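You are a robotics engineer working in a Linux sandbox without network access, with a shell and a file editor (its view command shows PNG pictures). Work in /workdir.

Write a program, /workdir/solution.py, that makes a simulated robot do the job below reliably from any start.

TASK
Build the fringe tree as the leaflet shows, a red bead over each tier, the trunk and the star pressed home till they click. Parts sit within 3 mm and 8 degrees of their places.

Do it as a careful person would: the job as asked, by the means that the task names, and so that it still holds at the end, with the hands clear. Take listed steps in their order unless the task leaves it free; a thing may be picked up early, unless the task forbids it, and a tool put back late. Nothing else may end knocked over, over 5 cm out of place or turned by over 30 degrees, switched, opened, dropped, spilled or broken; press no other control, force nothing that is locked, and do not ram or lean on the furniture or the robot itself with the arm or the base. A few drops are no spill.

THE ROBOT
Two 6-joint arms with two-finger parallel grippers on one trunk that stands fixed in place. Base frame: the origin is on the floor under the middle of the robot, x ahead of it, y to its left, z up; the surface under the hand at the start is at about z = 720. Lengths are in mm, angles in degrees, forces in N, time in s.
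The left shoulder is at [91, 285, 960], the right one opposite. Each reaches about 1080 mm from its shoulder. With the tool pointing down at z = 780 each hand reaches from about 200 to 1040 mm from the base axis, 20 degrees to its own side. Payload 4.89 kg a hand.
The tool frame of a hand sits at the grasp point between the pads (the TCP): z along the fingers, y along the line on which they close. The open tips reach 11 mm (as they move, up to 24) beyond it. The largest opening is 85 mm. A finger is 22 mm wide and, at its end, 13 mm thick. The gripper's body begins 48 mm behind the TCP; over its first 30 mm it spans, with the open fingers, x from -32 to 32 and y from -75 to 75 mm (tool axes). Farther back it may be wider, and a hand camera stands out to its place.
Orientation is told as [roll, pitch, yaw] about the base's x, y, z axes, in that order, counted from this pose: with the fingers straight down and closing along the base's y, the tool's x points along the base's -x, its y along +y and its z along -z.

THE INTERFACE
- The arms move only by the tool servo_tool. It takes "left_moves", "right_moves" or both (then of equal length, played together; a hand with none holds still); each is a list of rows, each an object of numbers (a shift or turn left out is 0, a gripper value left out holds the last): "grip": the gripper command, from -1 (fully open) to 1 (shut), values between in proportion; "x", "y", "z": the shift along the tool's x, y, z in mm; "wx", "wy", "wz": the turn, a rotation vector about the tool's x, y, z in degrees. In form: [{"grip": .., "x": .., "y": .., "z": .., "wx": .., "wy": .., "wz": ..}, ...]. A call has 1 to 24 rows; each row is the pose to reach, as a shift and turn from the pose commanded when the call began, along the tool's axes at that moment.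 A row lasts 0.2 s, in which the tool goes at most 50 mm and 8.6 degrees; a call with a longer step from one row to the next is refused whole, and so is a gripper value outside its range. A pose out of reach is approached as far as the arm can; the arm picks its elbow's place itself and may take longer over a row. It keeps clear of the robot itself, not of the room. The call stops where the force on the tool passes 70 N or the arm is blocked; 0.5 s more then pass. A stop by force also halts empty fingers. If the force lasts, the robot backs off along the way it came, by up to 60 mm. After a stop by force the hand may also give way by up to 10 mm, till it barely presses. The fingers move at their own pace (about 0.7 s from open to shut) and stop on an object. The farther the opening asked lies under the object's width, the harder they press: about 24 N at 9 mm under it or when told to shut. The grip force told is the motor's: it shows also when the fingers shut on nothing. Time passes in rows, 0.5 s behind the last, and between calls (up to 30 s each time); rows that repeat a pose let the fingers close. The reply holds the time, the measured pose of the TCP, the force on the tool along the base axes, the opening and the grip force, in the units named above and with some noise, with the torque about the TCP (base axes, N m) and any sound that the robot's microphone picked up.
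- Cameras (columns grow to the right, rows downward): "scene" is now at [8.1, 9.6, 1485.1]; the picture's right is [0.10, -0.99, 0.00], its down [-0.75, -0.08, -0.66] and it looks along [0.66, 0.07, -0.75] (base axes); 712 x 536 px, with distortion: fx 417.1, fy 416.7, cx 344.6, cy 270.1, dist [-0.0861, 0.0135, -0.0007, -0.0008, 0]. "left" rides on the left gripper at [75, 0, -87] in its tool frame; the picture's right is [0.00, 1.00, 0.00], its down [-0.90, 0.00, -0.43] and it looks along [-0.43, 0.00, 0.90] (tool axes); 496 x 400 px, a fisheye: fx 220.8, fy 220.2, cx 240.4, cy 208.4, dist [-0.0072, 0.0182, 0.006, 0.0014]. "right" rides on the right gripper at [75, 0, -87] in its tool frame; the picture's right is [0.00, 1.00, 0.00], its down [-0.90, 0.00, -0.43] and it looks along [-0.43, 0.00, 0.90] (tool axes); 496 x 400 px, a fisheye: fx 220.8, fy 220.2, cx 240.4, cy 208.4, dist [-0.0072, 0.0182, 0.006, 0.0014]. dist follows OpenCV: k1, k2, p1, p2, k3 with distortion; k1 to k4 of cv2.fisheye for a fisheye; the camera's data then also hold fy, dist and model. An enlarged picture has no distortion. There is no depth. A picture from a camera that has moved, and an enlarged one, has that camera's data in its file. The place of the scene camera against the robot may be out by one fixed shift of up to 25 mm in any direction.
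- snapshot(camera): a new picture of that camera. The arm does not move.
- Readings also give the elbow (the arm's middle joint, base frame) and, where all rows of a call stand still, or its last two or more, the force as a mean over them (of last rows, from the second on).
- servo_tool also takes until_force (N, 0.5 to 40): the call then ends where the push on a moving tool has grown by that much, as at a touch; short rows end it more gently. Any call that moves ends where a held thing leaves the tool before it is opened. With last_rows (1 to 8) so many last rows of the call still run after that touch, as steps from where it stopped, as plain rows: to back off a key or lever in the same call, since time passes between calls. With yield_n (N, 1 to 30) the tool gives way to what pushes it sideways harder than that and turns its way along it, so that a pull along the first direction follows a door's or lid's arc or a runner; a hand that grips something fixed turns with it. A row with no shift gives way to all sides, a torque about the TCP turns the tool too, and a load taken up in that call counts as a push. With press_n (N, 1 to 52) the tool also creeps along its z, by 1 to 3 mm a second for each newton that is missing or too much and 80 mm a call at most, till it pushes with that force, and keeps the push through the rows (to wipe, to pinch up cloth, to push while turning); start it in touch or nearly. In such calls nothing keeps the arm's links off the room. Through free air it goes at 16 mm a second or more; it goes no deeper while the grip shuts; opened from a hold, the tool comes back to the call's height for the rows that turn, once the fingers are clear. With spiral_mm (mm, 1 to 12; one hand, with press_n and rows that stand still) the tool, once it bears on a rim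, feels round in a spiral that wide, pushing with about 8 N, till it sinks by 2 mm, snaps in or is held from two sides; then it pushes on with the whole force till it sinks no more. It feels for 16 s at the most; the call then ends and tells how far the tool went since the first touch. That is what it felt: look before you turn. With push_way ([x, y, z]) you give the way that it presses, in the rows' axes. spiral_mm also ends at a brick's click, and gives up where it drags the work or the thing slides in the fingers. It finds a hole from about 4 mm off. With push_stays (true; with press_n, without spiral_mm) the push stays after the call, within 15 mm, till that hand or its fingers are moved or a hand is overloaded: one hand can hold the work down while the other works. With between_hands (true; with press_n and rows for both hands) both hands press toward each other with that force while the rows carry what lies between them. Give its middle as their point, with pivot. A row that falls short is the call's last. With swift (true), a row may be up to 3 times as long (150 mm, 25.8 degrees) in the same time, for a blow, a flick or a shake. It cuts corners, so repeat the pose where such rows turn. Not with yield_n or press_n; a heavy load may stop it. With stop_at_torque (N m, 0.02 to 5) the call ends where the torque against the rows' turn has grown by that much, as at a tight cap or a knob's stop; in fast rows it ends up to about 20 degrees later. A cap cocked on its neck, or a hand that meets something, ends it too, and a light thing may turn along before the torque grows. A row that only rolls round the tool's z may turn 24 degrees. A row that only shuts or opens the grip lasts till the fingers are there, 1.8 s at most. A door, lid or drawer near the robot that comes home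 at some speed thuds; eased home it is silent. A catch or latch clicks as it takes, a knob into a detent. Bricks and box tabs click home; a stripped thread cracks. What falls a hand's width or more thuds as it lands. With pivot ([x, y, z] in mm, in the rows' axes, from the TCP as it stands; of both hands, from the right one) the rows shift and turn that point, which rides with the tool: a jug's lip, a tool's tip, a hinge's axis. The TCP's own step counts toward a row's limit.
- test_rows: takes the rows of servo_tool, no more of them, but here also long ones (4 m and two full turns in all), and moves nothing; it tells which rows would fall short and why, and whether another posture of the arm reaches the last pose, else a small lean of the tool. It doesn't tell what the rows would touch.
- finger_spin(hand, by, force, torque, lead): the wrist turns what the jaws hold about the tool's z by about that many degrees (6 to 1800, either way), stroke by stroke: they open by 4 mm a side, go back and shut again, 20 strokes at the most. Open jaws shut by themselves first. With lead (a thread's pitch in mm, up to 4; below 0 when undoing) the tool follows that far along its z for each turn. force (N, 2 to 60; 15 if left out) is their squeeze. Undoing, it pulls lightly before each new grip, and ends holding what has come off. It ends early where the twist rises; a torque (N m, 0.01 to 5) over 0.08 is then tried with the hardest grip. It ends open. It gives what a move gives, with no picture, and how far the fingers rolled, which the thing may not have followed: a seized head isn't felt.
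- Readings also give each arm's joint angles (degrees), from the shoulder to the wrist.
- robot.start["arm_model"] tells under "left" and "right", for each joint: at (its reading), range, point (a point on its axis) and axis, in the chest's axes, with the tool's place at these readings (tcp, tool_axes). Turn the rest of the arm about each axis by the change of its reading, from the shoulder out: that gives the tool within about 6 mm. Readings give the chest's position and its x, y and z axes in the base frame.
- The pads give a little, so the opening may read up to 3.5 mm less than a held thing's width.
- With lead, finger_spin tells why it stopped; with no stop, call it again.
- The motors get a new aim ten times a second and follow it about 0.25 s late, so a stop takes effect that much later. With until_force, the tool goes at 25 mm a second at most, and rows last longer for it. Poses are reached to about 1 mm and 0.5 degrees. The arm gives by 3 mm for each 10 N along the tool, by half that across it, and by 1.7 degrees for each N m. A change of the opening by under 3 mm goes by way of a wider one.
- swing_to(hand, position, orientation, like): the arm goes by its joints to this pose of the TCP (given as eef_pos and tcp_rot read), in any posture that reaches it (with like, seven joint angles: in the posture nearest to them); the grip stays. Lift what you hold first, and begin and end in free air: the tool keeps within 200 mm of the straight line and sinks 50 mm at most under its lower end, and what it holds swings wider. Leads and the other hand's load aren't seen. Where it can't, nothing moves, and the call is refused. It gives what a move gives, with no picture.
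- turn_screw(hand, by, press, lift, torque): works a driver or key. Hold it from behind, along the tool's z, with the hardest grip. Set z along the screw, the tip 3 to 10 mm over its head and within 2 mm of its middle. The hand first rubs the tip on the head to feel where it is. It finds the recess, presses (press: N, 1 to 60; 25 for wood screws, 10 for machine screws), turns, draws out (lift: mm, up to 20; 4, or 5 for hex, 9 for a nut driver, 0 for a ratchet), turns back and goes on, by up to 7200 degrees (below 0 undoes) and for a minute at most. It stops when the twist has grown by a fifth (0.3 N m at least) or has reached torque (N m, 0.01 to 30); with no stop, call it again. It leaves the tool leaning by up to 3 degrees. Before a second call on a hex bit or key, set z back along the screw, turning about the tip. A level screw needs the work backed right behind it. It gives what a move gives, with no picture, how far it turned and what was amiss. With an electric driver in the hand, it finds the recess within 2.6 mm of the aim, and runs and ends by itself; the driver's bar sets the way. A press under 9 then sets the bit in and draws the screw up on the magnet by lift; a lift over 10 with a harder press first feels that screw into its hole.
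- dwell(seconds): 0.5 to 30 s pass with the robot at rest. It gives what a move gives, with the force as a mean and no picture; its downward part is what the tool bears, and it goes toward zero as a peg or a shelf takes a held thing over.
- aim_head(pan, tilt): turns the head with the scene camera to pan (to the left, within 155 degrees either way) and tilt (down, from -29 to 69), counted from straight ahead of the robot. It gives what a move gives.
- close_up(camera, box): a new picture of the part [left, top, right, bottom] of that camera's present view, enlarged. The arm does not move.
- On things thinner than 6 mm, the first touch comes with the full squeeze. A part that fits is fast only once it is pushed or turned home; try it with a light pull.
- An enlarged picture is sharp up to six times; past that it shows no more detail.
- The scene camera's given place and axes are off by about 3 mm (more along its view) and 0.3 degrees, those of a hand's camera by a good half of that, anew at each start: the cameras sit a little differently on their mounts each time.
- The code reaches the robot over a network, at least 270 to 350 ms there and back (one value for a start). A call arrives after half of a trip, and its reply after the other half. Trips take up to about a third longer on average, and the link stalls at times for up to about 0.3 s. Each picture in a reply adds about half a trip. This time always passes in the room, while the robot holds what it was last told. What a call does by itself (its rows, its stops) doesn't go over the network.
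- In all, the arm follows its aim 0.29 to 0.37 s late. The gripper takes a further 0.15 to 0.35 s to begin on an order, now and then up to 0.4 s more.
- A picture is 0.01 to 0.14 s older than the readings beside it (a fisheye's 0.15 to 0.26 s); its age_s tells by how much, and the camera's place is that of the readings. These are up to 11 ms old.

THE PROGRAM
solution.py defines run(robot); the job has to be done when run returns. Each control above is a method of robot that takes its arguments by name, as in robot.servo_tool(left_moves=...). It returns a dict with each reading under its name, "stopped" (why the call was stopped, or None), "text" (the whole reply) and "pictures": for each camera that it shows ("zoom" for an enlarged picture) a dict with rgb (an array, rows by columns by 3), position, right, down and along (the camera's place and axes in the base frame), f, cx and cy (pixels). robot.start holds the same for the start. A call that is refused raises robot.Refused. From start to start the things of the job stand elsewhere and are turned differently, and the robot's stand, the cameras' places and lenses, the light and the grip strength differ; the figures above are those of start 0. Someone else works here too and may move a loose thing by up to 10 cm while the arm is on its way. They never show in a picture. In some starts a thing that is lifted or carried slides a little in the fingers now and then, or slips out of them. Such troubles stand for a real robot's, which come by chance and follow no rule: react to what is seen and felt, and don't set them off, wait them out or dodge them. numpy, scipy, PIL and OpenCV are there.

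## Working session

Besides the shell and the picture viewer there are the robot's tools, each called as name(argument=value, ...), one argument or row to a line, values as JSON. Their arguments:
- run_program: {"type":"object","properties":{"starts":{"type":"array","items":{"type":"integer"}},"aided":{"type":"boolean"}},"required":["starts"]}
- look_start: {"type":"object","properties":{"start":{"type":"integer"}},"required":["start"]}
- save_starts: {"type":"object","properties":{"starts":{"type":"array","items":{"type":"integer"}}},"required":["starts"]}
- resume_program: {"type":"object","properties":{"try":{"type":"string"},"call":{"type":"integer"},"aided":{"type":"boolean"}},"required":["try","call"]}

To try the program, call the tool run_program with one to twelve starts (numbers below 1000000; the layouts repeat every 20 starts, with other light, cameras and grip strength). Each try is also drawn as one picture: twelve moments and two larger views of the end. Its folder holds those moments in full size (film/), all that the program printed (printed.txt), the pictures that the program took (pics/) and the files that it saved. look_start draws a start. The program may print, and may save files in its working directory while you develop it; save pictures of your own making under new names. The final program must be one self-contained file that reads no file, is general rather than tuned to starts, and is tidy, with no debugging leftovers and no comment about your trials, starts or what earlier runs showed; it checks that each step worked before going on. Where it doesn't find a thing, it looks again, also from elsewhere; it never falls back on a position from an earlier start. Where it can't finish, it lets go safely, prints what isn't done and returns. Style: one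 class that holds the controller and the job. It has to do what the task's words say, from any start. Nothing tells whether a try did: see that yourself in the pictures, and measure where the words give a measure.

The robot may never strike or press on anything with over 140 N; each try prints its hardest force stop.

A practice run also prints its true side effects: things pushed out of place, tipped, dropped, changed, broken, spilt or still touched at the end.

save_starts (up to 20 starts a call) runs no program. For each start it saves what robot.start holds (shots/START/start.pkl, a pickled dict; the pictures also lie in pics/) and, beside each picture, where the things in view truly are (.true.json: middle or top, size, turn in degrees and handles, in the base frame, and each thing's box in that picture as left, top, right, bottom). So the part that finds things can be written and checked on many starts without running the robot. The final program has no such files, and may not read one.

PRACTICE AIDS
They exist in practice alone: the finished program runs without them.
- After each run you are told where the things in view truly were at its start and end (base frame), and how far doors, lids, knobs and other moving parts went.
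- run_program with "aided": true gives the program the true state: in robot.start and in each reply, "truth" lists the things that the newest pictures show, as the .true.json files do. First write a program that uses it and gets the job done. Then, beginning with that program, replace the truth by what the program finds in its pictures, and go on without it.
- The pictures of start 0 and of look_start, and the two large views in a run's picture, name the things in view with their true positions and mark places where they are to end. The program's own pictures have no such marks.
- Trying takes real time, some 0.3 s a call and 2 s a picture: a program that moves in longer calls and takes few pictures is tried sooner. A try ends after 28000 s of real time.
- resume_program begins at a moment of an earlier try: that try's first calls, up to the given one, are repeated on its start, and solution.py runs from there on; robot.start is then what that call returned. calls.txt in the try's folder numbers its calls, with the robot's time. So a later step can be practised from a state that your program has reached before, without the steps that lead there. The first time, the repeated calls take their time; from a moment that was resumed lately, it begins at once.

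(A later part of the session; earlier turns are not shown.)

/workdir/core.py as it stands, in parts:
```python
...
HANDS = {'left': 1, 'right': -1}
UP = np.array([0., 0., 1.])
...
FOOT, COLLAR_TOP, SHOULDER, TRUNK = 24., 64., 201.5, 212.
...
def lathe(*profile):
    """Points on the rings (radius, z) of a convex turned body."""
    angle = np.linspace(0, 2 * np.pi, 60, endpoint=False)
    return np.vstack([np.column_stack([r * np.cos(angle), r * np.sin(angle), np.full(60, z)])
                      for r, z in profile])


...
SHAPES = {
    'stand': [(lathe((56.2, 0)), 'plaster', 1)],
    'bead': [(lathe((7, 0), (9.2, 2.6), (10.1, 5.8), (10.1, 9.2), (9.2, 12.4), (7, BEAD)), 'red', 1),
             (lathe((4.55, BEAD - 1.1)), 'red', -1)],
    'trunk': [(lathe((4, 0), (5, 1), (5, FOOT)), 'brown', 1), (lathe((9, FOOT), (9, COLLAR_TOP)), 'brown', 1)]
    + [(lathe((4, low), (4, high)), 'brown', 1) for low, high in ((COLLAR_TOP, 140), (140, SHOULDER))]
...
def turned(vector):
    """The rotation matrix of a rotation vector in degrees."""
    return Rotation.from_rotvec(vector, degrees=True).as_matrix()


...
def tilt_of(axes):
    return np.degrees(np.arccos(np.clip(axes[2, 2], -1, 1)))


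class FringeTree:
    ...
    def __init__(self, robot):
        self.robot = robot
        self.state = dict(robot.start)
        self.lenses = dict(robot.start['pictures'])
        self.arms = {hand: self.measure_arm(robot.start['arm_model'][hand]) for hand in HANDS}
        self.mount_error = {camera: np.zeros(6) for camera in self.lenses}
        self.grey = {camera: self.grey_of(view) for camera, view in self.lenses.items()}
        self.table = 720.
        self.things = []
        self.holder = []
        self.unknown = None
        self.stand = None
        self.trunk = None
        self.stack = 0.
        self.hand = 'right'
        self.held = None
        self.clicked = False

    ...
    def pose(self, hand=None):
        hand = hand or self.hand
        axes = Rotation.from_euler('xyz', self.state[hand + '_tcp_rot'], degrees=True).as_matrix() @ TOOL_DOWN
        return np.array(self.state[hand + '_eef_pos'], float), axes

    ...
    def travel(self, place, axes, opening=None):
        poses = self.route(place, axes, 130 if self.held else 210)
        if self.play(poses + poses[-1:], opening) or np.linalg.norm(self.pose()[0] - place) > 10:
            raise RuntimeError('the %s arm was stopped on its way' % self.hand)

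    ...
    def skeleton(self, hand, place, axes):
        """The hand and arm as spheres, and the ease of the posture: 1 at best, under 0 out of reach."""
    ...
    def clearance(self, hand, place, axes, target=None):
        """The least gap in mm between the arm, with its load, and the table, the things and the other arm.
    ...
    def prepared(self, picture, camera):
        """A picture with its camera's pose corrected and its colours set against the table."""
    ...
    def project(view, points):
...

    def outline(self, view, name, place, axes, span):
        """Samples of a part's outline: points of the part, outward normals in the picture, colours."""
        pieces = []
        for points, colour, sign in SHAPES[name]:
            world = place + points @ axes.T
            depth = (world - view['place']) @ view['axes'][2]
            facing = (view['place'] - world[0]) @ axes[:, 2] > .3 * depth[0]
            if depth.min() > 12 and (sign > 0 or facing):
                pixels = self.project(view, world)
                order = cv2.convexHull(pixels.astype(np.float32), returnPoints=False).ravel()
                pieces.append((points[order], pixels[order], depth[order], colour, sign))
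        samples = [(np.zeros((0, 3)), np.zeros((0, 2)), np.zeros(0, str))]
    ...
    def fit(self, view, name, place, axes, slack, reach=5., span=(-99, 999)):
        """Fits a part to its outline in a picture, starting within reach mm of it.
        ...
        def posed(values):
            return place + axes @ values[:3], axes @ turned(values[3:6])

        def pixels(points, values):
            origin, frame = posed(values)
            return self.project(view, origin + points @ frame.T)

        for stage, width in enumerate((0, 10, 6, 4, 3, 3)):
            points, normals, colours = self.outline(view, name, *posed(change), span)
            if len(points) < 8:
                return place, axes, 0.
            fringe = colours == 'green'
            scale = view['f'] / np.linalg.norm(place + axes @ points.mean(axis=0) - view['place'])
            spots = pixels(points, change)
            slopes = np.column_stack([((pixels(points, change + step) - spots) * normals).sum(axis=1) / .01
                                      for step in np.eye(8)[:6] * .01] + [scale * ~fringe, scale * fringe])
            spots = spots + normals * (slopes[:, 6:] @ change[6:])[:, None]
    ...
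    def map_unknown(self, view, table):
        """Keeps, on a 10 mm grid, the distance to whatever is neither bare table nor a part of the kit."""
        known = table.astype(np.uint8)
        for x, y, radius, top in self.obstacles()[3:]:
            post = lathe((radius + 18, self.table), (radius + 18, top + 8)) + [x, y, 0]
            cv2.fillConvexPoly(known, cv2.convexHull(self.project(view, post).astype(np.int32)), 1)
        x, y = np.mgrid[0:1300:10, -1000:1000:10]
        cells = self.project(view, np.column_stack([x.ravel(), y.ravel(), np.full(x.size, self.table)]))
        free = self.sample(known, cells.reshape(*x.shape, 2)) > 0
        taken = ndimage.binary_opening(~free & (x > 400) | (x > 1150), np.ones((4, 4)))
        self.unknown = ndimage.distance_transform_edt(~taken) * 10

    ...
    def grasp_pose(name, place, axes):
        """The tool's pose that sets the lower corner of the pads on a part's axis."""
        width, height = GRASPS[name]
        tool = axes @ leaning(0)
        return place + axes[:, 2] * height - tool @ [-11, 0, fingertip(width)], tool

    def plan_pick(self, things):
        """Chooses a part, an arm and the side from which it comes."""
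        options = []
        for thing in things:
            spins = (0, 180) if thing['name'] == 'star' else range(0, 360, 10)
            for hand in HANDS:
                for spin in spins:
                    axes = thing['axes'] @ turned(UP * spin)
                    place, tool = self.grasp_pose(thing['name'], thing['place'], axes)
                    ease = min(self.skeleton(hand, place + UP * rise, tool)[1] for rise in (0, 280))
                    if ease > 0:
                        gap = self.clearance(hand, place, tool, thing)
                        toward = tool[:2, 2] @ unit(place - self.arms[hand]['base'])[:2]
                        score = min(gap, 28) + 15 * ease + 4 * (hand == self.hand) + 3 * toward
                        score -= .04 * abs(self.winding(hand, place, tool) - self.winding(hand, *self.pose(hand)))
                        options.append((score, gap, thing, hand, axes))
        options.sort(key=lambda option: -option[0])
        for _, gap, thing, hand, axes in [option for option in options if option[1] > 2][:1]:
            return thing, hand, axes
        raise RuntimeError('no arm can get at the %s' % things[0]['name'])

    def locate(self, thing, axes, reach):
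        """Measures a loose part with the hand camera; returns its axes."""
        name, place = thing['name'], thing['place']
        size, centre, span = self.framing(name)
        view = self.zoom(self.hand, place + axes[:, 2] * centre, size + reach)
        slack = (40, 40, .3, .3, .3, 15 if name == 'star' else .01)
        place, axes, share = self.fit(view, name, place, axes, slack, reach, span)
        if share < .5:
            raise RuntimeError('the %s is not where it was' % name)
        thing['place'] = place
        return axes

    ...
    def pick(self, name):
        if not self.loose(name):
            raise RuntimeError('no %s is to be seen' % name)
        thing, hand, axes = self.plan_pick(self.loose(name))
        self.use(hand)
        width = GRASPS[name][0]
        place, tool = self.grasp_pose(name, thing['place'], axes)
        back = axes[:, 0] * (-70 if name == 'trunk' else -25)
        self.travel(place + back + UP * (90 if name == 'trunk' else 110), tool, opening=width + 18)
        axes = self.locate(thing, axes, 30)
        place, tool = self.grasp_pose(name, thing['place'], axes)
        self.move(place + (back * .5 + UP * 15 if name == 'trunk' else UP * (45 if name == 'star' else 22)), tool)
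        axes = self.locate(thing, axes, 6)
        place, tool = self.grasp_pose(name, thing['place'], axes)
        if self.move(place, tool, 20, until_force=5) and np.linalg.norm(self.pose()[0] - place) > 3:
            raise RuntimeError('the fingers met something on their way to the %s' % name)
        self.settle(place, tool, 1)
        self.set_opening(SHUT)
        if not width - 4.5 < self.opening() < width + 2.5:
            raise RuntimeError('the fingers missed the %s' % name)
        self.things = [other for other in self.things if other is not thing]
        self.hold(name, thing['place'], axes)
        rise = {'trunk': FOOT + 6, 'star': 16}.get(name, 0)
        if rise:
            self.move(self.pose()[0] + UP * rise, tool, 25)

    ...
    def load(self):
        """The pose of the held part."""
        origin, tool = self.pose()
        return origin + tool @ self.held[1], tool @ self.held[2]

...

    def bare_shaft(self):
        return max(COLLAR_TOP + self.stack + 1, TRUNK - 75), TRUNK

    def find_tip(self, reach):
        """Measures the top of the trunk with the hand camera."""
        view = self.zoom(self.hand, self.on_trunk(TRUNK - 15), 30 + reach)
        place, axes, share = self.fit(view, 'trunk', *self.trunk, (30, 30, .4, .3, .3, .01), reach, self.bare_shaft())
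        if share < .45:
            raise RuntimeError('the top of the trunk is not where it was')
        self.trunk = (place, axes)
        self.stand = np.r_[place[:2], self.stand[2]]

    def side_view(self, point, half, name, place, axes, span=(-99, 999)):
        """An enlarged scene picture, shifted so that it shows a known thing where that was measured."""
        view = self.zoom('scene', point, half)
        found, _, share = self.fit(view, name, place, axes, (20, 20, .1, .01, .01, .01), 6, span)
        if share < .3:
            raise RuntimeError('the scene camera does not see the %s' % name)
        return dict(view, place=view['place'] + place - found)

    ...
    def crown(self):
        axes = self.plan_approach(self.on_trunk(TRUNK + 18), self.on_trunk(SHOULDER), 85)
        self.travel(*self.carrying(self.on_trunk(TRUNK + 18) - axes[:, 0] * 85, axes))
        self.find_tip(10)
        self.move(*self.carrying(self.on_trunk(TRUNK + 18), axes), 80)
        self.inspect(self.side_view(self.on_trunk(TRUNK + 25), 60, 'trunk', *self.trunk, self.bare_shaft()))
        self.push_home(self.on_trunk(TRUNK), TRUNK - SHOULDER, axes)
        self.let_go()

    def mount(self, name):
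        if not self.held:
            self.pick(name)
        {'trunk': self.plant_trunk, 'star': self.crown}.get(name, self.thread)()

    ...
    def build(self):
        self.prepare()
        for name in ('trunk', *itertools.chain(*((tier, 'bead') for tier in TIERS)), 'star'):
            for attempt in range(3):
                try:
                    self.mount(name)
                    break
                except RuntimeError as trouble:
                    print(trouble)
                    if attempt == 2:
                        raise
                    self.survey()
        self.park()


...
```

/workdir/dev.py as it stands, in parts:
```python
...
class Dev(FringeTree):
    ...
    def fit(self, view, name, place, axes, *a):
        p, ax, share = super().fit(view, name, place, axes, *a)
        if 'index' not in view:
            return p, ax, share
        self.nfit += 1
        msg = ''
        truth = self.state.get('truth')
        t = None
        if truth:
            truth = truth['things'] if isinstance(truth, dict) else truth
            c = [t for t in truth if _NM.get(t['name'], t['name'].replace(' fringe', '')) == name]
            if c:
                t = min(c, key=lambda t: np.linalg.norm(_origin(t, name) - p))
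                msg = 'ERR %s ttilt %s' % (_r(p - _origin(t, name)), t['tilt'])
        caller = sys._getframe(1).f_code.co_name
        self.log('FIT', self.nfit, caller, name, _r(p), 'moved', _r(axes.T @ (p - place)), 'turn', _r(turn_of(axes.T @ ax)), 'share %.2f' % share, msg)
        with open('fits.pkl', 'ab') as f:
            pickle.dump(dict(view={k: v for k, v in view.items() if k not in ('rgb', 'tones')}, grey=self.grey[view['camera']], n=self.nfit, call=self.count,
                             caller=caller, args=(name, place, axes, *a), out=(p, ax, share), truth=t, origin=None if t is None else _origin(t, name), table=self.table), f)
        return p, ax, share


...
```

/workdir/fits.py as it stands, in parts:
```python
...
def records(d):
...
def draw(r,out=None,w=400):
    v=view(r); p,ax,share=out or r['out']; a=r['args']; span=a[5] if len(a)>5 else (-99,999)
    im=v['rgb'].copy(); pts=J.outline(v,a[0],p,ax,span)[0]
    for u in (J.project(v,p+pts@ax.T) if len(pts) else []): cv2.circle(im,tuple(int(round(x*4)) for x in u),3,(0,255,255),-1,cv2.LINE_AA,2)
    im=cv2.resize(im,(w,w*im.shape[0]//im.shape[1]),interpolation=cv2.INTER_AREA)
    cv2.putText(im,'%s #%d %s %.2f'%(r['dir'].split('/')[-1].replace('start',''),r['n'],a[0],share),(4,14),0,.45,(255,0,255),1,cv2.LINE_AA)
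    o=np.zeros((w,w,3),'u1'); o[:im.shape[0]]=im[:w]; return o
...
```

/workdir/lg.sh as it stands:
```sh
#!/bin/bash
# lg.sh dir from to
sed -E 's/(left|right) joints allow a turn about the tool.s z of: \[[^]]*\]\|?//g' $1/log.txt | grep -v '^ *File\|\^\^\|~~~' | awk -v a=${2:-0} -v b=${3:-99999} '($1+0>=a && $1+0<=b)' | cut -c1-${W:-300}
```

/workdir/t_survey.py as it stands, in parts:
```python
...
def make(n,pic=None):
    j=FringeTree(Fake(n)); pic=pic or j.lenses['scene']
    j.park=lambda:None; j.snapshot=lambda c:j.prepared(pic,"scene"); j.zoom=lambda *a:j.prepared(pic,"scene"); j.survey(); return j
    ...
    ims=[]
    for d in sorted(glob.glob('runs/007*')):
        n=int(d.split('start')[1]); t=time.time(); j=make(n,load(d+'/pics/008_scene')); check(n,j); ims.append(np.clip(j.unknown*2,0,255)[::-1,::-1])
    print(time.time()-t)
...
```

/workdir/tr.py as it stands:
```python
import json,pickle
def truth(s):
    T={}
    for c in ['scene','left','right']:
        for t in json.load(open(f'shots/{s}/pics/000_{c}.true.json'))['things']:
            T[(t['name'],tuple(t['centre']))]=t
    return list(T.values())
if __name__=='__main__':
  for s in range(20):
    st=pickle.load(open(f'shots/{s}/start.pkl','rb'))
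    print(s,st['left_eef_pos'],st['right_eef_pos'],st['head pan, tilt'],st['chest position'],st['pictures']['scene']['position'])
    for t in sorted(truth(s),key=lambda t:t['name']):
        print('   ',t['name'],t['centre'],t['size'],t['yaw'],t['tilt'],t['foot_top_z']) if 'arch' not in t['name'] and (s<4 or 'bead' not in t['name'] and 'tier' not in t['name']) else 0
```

```bash
cd /workdir && n=$(grep -n 'pick star' runs/012_start0/log.txt | head -1 | awk '{print $2}'); W=200 ./lg.sh runs/012_start0 $n; echo;  W=200 ./lg.sh runs/012_start1 200 | grep -v things; grep -h 'heard\|stopped' runs/012_start*/log.txt | sed -E 's/(left|right) joints allow[^]]*\]\|?//' | cut -c1-220; python fits.py 012_0:$(grep 'FIT' runs/012_start0/log.txt | tail -4 | awk '{print $4}' | paste -sd,)
```

```text
 242  522.9      servo l 5  [541.6, 219.7, 996.7] F [0.4, -0.1, 0.8] w 36.5 0.0 
 242  522.9  pick star
 242  522.9   plan_pick
 242  522.9   -> star [756.3, -222.9, 750.3] right az 116
 242  522.9   park
 243  526.9      servo l 13  [599.8, 571.2, 1196.0] F [-0.3, -0.1, 0.2] w 36.5 0.1 
 244  531.6     servo r 16  [589.1, -328.1, 1044.0] F [0.2, -0.4, 0.1] w 30.3 0.1 
 245  535.8     servo r 16  [742.4, -189.4, 903.8] F [-0.4, 0.6, 0.5] w 30.3 0.0 
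 246  535.8   FIT 58 locate star [753.9, -220.4, 750.2] moved [-3.3, -1.1, -0.1] turn [-0.1, 0.1, 1.0] share 0.94 ERR [-0.1, 0.6, 0.2] ttilt 0
 247  538.4     servo r 4  [746.9, -210.5, 835.2] F [-0.2, -0.5, -0.1] w 30.3 0.0 
 248  538.4   FIT 59 locate star [753.5, -220.3, 750.1] moved [-0.3, -0.3, -0.1] turn [0.0, 0.1, -0.1] share 0.91 ERR [-0.5, 0.7, 0.1] ttilt 0
 249  542.4     servo r 12 {'until_force': 5} [747.4, -212.0, 794.5] F [0.3, 0.3, -0.4] w 30.3 0.1 
 250  543.8     servo r 2  [748.7, -210.9, 793.3] F [0.7, -0.8, 0.9] w 30.3 0.1 
 251  545.6     servo r 1  [748.7, -211.0, 793.3] F [0.1, 0.2, 0.0] w 12.0 24.2 
 252  547.6     servo r 5  [749.2, -210.0, 809.4] F [0.0, -0.9, 0.2] w 12.0 24.4 
 252  547.6  held [-26.2, -0.4, 35.9] tilt 0.8
 252  547.6  crown
 253  552.2     servo r 15  [481.4, -153.2, 934.4] F [0.3, -0.9, 0.3] w 12.0 23.7 
 254  556.2     servo r 15  [575.6, 61.9, 1017.9] F [0.1, -0.5, -0.1] w 12.0 23.2 
 254  556.2   find_tip 10
 255  556.2    FIT 60 find_tip trunk [543.4, 151.1, 742.1] moved [2.2, -1.3, -0.0] turn [0.0, -0.0, -0.0] share 0.60 ERR [1.4, -0.9, 0.1] ttilt 0
 256  559.2     servo r 7  [546.8, 140.7, 1015.4] F [1.2, -0.4, 1.6] w 12.0 23.8 
 257  559.2   FIT 61 side_view trunk [544.0, 152.9, 742.1] moved [0.6, 1.8, -0.0] turn [0.0, -0.0, -0.0] share 0.95 ERR [2.0, 0.9, 0.1] ttilt 0
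 257  559.2   inspect
 257  559.2    FIT 62 inspect star [543.8, 149.1, 973.3] moved [-1.6, -0.2, 1.0] turn [-0.0, -0.5, 0.4] share 0.91 ERR [0.8, -1.9, 1.3] ttilt 0
 257  559.2   held [-26.5, -0.2, 34.0] tilt 0.5
 257  559.2   push_home 10.5
 258  561.8      servo r 4  [546.8, 142.3, 998.3] F [-0.1, 0.0, 0.0] w 12.0 23.9 
 259  563.2      servo r 2  [546.6, 143.5, 999.3] F [0.1, -0.3, 1.1] w 12.0 23.9 
 260  564.6      servo r 2  [546.6, 143.5, 999.3] F [-0.8, -0.3, 0.0] w 12.0 24.2 
 261  566.0      servo r 2  [545.7, 142.5, 999.4] F [0.7, -1.0, 0.3] w 12.0 23.8 
 261  566.0    lower 8 5
 262  568.4       servo r 7 {'until_force': 5} [547.5, 143.2, 990.5] F [-1.5, -1.4, 0.8] w 12.0 23.4 
 262  568.4    -> 0.11 load [544.6, 151.1, 948.2]
 262  568.4    lower 10 7
 263  570.3       servo r 5 {'until_force': 7} [546.2, 142.4, 987.6] F [-0.9, -0.4, 0.3] w 12.0 23.8 heard: snap|TOUCH 5
 263  570.3    -> 3.76 load [543.2, 150.5, 945.4]
 263  570.3    press 10
 264  572.9       servo r 8 {'press_n': 10} [546.2, 142.1, 987.4] F [-0.7, -0.3, 8.5] w 12.0 23.8 
 264  572.9    -> None load [543.2, 150.5, 945.2]
 264  572.9   let_go
 265  575.3      servo r 1  [546.1, 142.1, 987.4] F [-0.1, -0.3, 0.5] w 27.4 0.1 
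 266  577.3      servo r 5  [565.1, 92.0, 1029.3] F [0.6, 0.4, -0.5] w 27.4 0.0 
 266  577.3  park
 267  582.6     servo r 19  [599.3, -568.0, 1197.0] F [0.1, 0.7, 0.1] w 27.4 0.0 
 267  582.6  END 45.757276388

 200  449.2     servo l 7  [576.2, -54.7, 985.5] F [-0.3, -0.9, -0.6] w 19.3 40.1 
 201  450.6     servo l 2  [574.7, -52.6, 984.6] F [0.1, -0.1, -0.4] w 19.3 40.1 
 202  452.1     servo l 2  [575.8, -52.6, 983.8] F [1.0, 0.2, -0.7] w 19.3 40.1 
 202  452.1   lower 12 4
 203  454.3      servo l 6 {'until_force': 4} [575.0, -52.5, 970.6] F [-0.4, 0.5, -0.4] w 19.3 40.2 
 203  454.3   -> -1.61 load [581.1, -61.7, 945.5]
 203  454.3   lower 8 6
 204  456.5      servo l 6 {'until_force': 6} [575.9, -52.6, 964.6] F [0.0, 0.5, 0.0] w 19.3 39.9 
 204  456.5   -> 1.41 load [581.8, -62.0, 939.6]
 204  456.5   lower 25 8
 205  459.1      servo l 8 {'until_force': 8} [575.2, -53.5, 928.8] F [0.6, -0.1, -0.3] w 19.3 39.0 
 205  459.1   -> -0.89 load [581.2, -62.8, 903.8]
 205  459.1   lower 7 4
 206  461.5      servo l 8 {'until_force': 4} [575.4, -53.2, 925.0] F [-0.8, -0.2, 1.9] w 19.3 40.0 TOUCH 7
 206  461.5   -> 5.37 load [581.4, -62.7, 900.0]
 206  461.5   let_go
 207  463.1      servo l 1  [575.4, -53.2, 925.1] F [1.1, -0.4, -0.7] w 36.5 0.1 
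 208  465.1      servo l 5  [548.7, -6.0, 971.6] F [0.3, -0.6, 0.7] w 36.5 0.2 
 208  465.1  pick smallest tier
 208  465.1   plan_pick
 208  465.1   -> smallest tier [472.4, -219.9, 741.8] left az -150
 208  465.1   !! pick RuntimeError('there is no free way for the left arm')
 208  465.1  survey
 208  465.1   park
 209  471.1      servo l 20  [599.5, 568.9, 1200.3] F [-1.0, 0.5, -0.4] w 36.5 0.0 
 210  471.1  pick smallest tier
 210  471.1   plan_pick
 210  471.1   -> smallest tier [472.2, -219.9, 741.8] left az -150
 210  471.1   !! pick RuntimeError('there is no free way for the left arm')
 210  471.1  survey
 210  471.1   park
 211  471.1  pick smallest tier
 211  471.1   plan_pick
 211  471.1   -> smallest tier [472.3, -219.9, 741.8] left az -150
 211  471.1   !! pick RuntimeError('there is no free way for the left arm')
 211  471.1  Traceback (most recent call last):
 211  471.1  END 38.89207348
  46  107.0       servo r 11 {'until_force': 7} [547.0, 141.4, 832.8] F [-0.5, -0.2, 1.2] w 7.9 23.9 heard: snap|TOUCH 11
 263  570.3       servo r 5 {'until_force': 7} [546.2, 142.4, 987.6] F [-0.9, -0.4, 0.3] w 12.0 23.8 heard: snap|TOUCH 5
  42  103.8       servo r 8 {'press_n': 8, 'spiral_mm': 4} [579.3, -75.6, 833.2] F [0.5, 0.2, -1.1] w 8.2 39.3 the right tool went since the first touch: [0.3, -1.0, -1.0]|heard: snap|stopped in row 8 (right hand): it sa
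  47  111.9       servo l 12 {'until_force': 7} [531.3, 111.2, 833.7] F [2.4, 0.4, 0.1] w 7.7 43.6 heard: snap|TOUCH 12
 253  589.3       servo r 5 {'until_force': 7} [535.4, 89.2, 986.7] F [0.5, 1.4, 6.1] w 12.2 44.4 heard: snap
  44  106.4       servo r 11 {'until_force': 7} [521.8, -67.7, 833.3] F [3.7, 0.7, 2.8] w 7.9 28.8 heard: snap
 257  581.3       servo r 4 {'until_force': 7} [521.6, -69.2, 988.1] F [1.8, -1.9, 4.6] w 12.0 28.9 heard: snap
  45  105.8       servo l 11 {'until_force': 7} [565.5, -47.5, 832.5] F [-0.8, -0.8, 5.9] w 7.8 28.8 heard: snap
```

View /tmp/a.png

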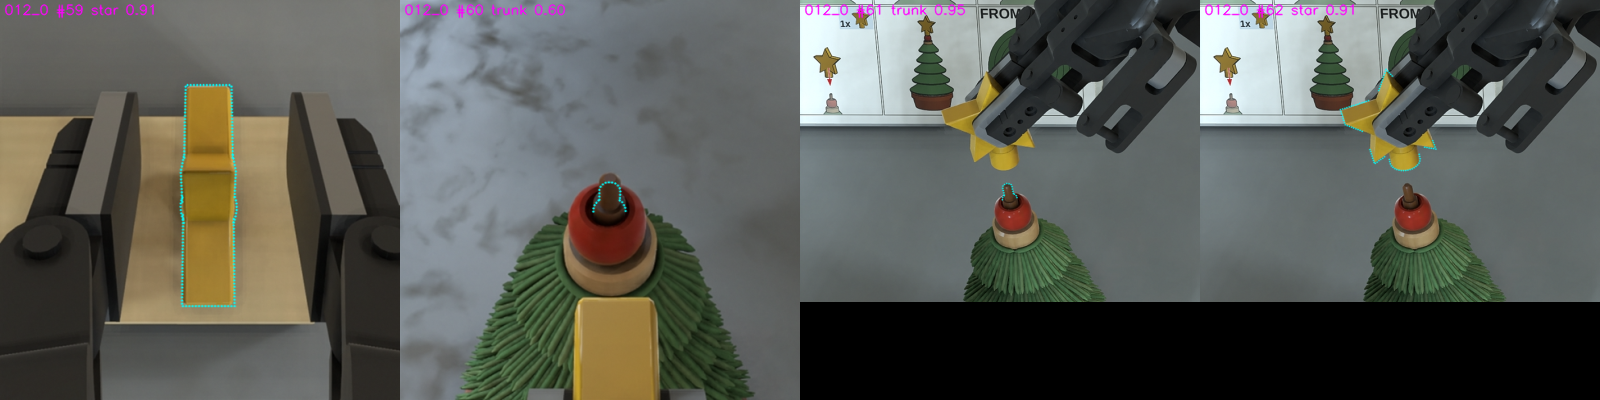

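```bash
cd /workdir && cat > t6.py <<'EOF'
from t_survey import *
ims=[]
for d in sorted(glob.glob('runs/007*')):
    n=int(d.split('start')[1]); pic=load(d+'/pics/008_scene'); j=make(n,pic)
    v=j.prepared(pic,'scene'); im=v['rgb'].copy()
    x,y=np.mgrid[0:1300:10,-1000:1000:10]; m=(j.unknown==0)&(x%20==0)&(y%20==0)
    for u in j.project(v,np.column_stack([x[m],y[m],np.full(m.sum(),720)])): cv2.circle(im,(int(u[0]),int(u[1])),1,(255,0,255),-1)
    cv2.putText(im,str(n),(300,500),0,1.2,(255,255,0),2)
    ims.append(cv2.resize(im,(480,361),interpolation=cv2.INTER_AREA))
Image.fromarray(np.vstack([np.hstack(ims[i:i+4]) for i in range(0,12,4)])).save('/tmp/a.png')
EOF
python t6.py
```

```text
(no output)
```

View /tmp/a.png

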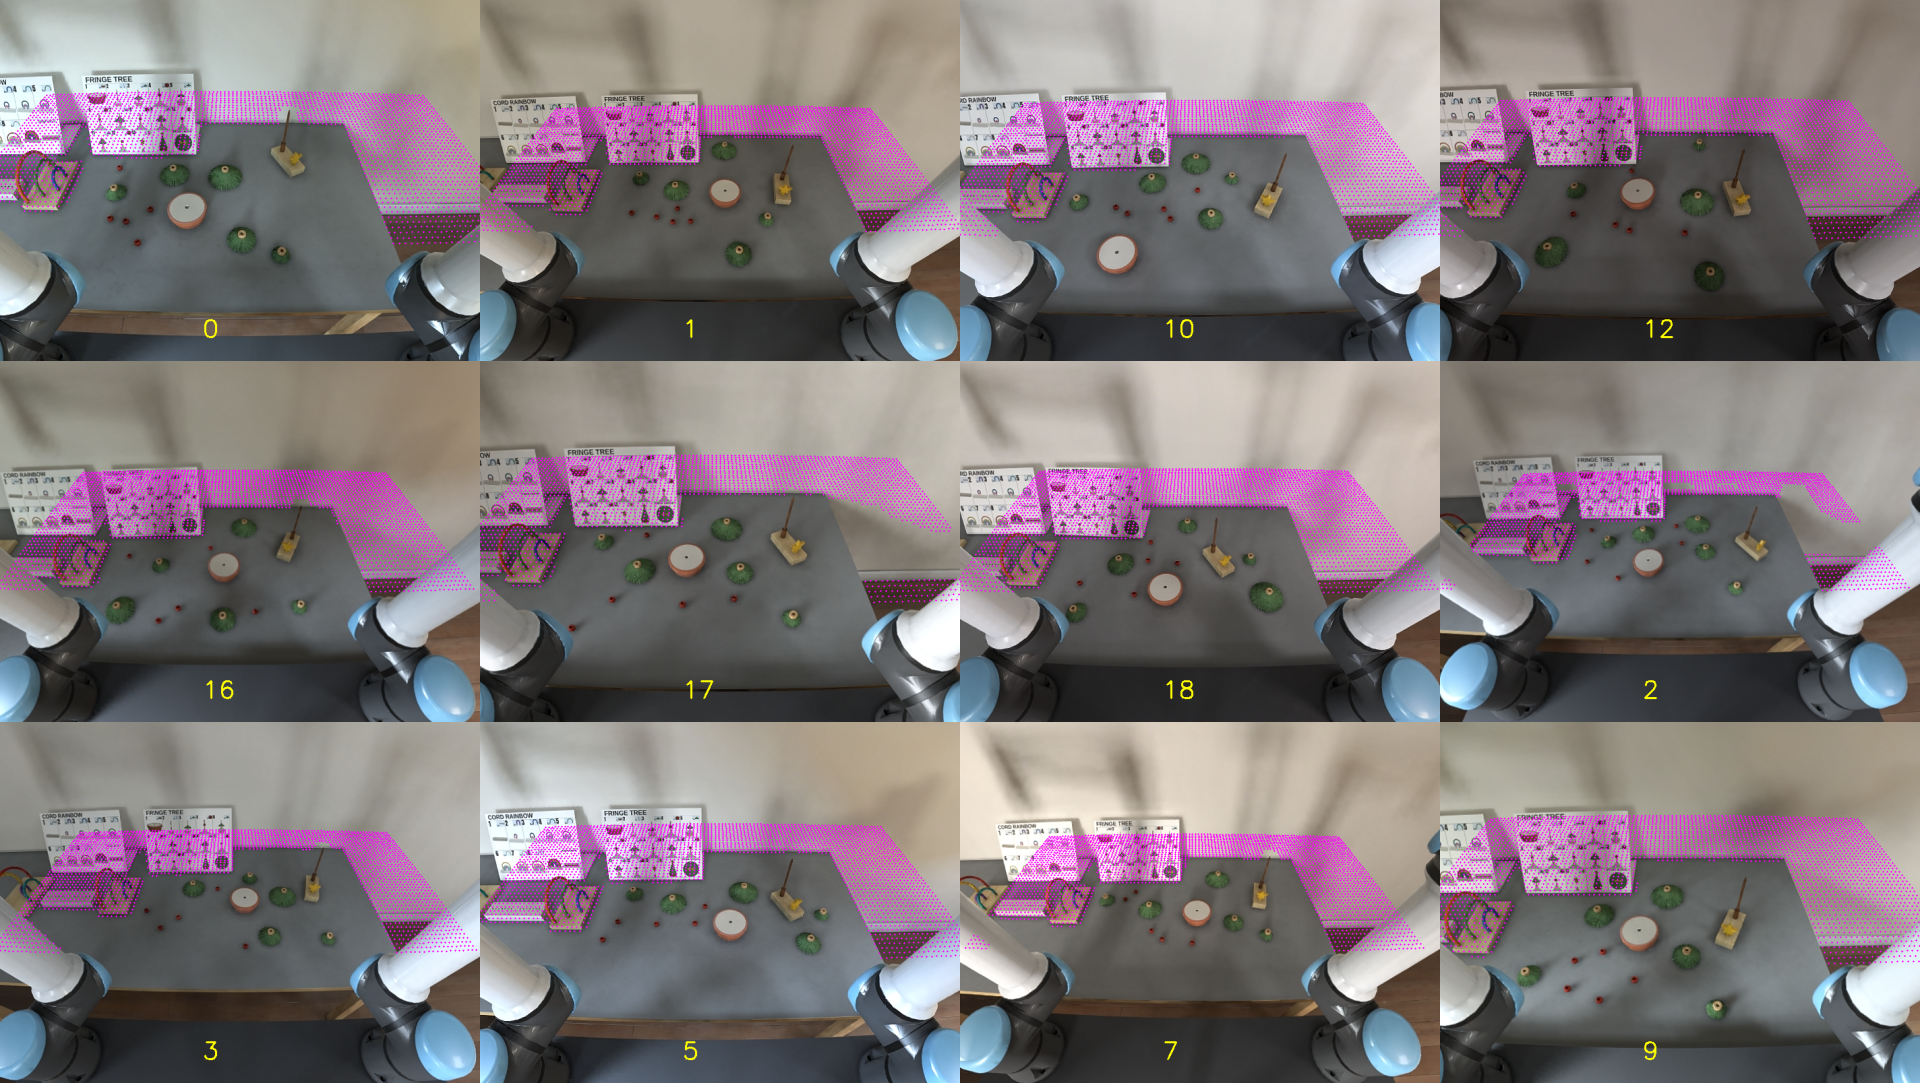

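```bash
cd /workdir && python - <<'EOF'
s=open('core.py').read()
s=s.replace('''        taken = ndimage.binary_opening(~free & (x > 400) | (x > 1150), np.ones((4, 4)))
''','''        past_edge = (np.cumsum(free, axis=1) == 0) & (y < 0) & free.any(axis=1, keepdims=True)
        taken = ndimage.binary_opening(~free & ~past_edge & (x > 400) | (x > 1150), np.ones((4, 4)))
''')
# shapes rather than names in the fit
s=s.replace("def outline(self, view, name, place, axes, span):","def outline(self, view, shape, place, axes, span):").replace("for points, colour, sign in SHAPES[name]:","for points, colour, sign in shape:")
s=s.replace("self.outline(view, name, *posed(change), span)","self.outline(view, self.shape(name), *posed(change), span)")
s=s.replace('''    def outline(self, view''','''    def shape(self, name):
        """The pieces of a part, or of the treetop: the bare end of the trunk and the last part on it."""
        if name != 'treetop':
            return SHAPES[name]
        top = COLLAR_TOP + self.stack
        pieces = [(lathe((4, max(top - 1, TRUNK - 75)), (4, SHOULDER)), 'brown', 1), SHAPES['trunk'][-1]]
        if top > TRUNK - 50:
            last = self.done[-1]
            points, colour, _ = SHAPES[last][0]
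            pieces.append((points + UP * (top - points[:, 2].max()), colour, 1))
        return pieces

    def outline(self, view''')
s=s.replace('''    def bare_shaft(self):
        return max(COLLAR_TOP + self.stack + 1, TRUNK - 75), TRUNK

''','')
s=s.replace("self.fit(view, 'trunk', *self.trunk, (30, 30, .4, .3, .3, .01), reach, self.bare_shaft())","self.fit(view, 'treetop', *self.trunk, (30, 30, .4, .3, .3, .01), reach, (TRUNK - 74, TRUNK))")
s=s.replace("60, 'trunk', *self.trunk, self.bare_shaft()))","60, 'treetop', *self.trunk))")
s=s.replace("def side_view(self, point, half, name, place, axes, span=(-99, 999)):","def side_view(self, point, half, name, place, axes):").replace("(20, 20, .1, .01, .01, .01), 6, span)","(20, 20, .1, .01, .01, .01), 6)")
s=s.replace("        self.stack = 0.\n","        self.stack = 0.\n        self.done = []\n")
s=s.replace("""                    self.mount(name)
                    break""","""                    self.mount(name)
                    self.done.append(name)
                    break""")
a=s.index("    def plan_pick"); b=s.index("    def locate(self")
s=s[:a]+'''    def hover_pose(self, name, place, axes):
        """Where the hand stops to look at a part before it goes for it."""
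        origin, tool = self.grasp_pose(name, place, axes)
        back, rise = (70, 90) if name == 'trunk' else (25, 110)
        return origin - axes[:, 0] * back + UP * rise, tool

    def plan_pick(self, things):
        """Chooses a part, an arm and the side from which it comes."""
        options = []
        for thing, hand in itertools.product(things, HANDS):
            for spin in (0, 180) if thing['name'] == 'star' else range(0, 360, 10):
                axes = thing['axes'] @ turned(UP * spin)
                place, tool = self.grasp_pose(thing['name'], thing['place'], axes)
                hover = self.hover_pose(thing['name'], thing['place'], axes)
                ease = min(self.skeleton(hand, *pose)[1] for pose in ((place, tool), hover))
                if ease <= 0:
                    continue
                gap = min(self.clearance(hand, place, tool, thing), self.clearance(hand, *hover, thing) - 15)
                across = HANDS[hand] * (self.stand[1] - place[1])
                winding = abs(self.winding(hand, place, tool) - self.winding(hand, *self.pose(hand)))
                if gap > 2:
                    score = min(gap, 28) + 15 * ease + 4 * (hand == self.hand) - .04 * winding - .04 * max(across, 0)
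                    options.append((score, thing, hand, axes))
        if not options:
            raise RuntimeError('no arm can get at the %s' % things[0]['name'])
        return max(options, key=lambda option: option[0])[1:]

'''+s[b:]
s=s.replace('''        place, tool = self.grasp_pose(name, thing['place'], axes)
        back = axes[:, 0] * (-70 if name == 'trunk' else -25)
        self.travel(place + back + UP * (90 if name == 'trunk' else 110), tool, opening=width + 18)
''','''        self.travel(*self.hover_pose(name, thing['place'], axes), opening=width + 18)
''')
s=s.replace("(back * .5 + UP * 15 if name == 'trunk'","(UP * 15 - axes[:, 0] * 35 if name == 'trunk'")
open('core.py','w').write(s)
d=open('dev.py').read()
d=d.replace("""        truth = self.state.get('truth')
        t = None""","""        truth = self.state.get('truth')
        shape, given = self.shape(name), name
        name = 'trunk' if name == 'treetop' else name
        t = None""").replace("args=(name, place, axes, *a)","shape=shape, args=(given, place, axes, *a)")
open('dev.py','w').write(d)
f=open('fits.py').read()
f=f.replace("J.outline(v,a[0],p,ax,span)","J.outline(v,r.get('shape') or SHAPES[a[0]],p,ax,span)")
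open('fits.py','w').write(f)
EOF
cat core.py dev.py > solution.py; cat > stats.py <<'EOF'
import sys,glob,collections
from fits import *
G=collections.defaultdict(list)
for pat in sys.argv[1:]:
  for d in sorted(glob.glob('runs/'+pat+'_start*')):
    for r in records(d):
        nm=r['args'][0]; nm='tier' if 'tier' in nm else nm
        e=r['out'][0]-r['origin'] if r['origin'] is not None else np.zeros(3)
        G[r['caller'],nm].append((np.hypot(*e[:2]),e[2],r['out'][2],tilt_of(r['out'][1]),d[5:].replace('start',''),r['n']))
for k,v in sorted(G.items()):
    a=np.array([x[:4] for x in v]); w=v[a[:,0].argmax()]; l=v[a[:,2].argmin()]
    print('%-12s %-8s n=%3d xy med %.1f p90 %.1f max %.1f (%s:%d) | z %.1f..%.1f..%.1f | share min %.2f (%s:%d) p10 %.2f | tilt med %.1f max %.1f'%(*k,len(v),np.median(a[:,0]),np.percentile(a[:,0],90),w[0],w[4],w[5],a[:,1].min(),np.median(a[:,1]),a[:,1].max(),l[2],l[4],l[5],np.percentile(a[:,2],10),np.median(a[:,3]),a[:,3].max()))
EOF
python stats.py 012
```

```text
align_scene  stand    n=  5 xy med 15.9 p90 19.1 max 21.0 (012_2:10) | z -16.4..-11.2..-4.5 | share min 0.99 (012_5:12) p10 0.99 | tilt med 0.0 max 0.0
calibrate    stand    n= 40 xy med 2.0 p90 3.4 max 5.0 (012_2:6) | z -7.5..-2.5..2.9 | share min 0.95 (012_0:9) p10 0.99 | tilt med 0.0 max 0.0
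find_tip     trunk    n= 51 xy med 0.7 p90 1.5 max 1.9 (012_2:57) | z 0.1..0.7..1.0 | share min 0.60 (012_0:60) p10 0.86 | tilt med 0.2 max 0.4
inspect      bead     n= 24 xy med 0.7 p90 1.1 max 1.3 (012_1:23) | z -0.6..1.2..3.8 | share min 0.55 (012_0:40) p10 0.67 | tilt med 2.2 max 5.2
inspect      star     n=  3 xy med 0.4 p90 1.7 max 2.0 (012_0:62) | z 0.7..1.3..1.7 | share min 0.91 (012_0:62) p10 0.91 | tilt med 0.2 max 0.5
inspect      tier     n= 24 xy med 0.6 p90 1.1 max 1.4 (012_1:19) | z -2.0..0.6..1.9 | share min 0.48 (012_0:52) p10 0.55 | tilt med 1.3 max 2.2
inspect      trunk    n=  5 xy med 0.7 p90 1.4 max 1.7 (012_1:16) | z 0.7..1.2..1.7 | share min 0.95 (012_2:17) p10 0.95 | tilt med 0.3 max 0.6
locate       bead     n= 48 xy med 0.7 p90 1.2 max 1.5 (012_2:54) | z 0.1..0.8..1.2 | share min 0.68 (012_4:45) p10 0.78 | tilt med 0.0 max 0.2
locate       star     n=  6 xy med 0.9 p90 1.1 max 1.2 (012_4:57) | z 0.1..0.9..1.0 | share min 0.82 (012_4:57) p10 0.83 | tilt med 0.1 max 0.1
locate       tier     n= 48 xy med 0.6 p90 1.0 max 1.4 (012_0:26) | z 0.2..0.9..1.1 | share min 0.89 (012_5:37) p10 0.95 | tilt med 0.1 max 0.1
locate       trunk    n= 10 xy med 0.8 p90 1.0 max 1.1 (012_0:13) | z 0.3..0.8..1.1 | share min 0.78 (012_1:13) p10 0.78 | tilt med 0.2 max 0.3
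plant_trunk  stand    n=  5 xy med 1.2 p90 1.6 max 1.7 (012_1:14) | z 0.2..0.8..1.0 | share min 0.74 (012_2:15) p10 0.76 | tilt med 0.0 max 0.0
read_table   trunk    n= 15 xy med 15.5 p90 473.5 max 503.1 (012_5:1) | z -0.0..-0.0..1.1 | share min 0.01 (012_5:2) p10 0.02 | tilt med 0.1 max 0.2
side_view    stand    n=  5 xy med 1.1 p90 1.4 max 1.4 (012_5:18) | z 0.2..0.8..1.0 | share min 0.95 (012_4:15) p10 0.95 | tilt med 0.0 max 0.0
side_view    trunk    n=  3 xy med 1.9 p90 2.2 max 2.2 (012_0:61) | z 0.1..0.8..0.9 | share min 0.75 (012_4:60) p10 0.79 | tilt med 0.1 max 0.4
```

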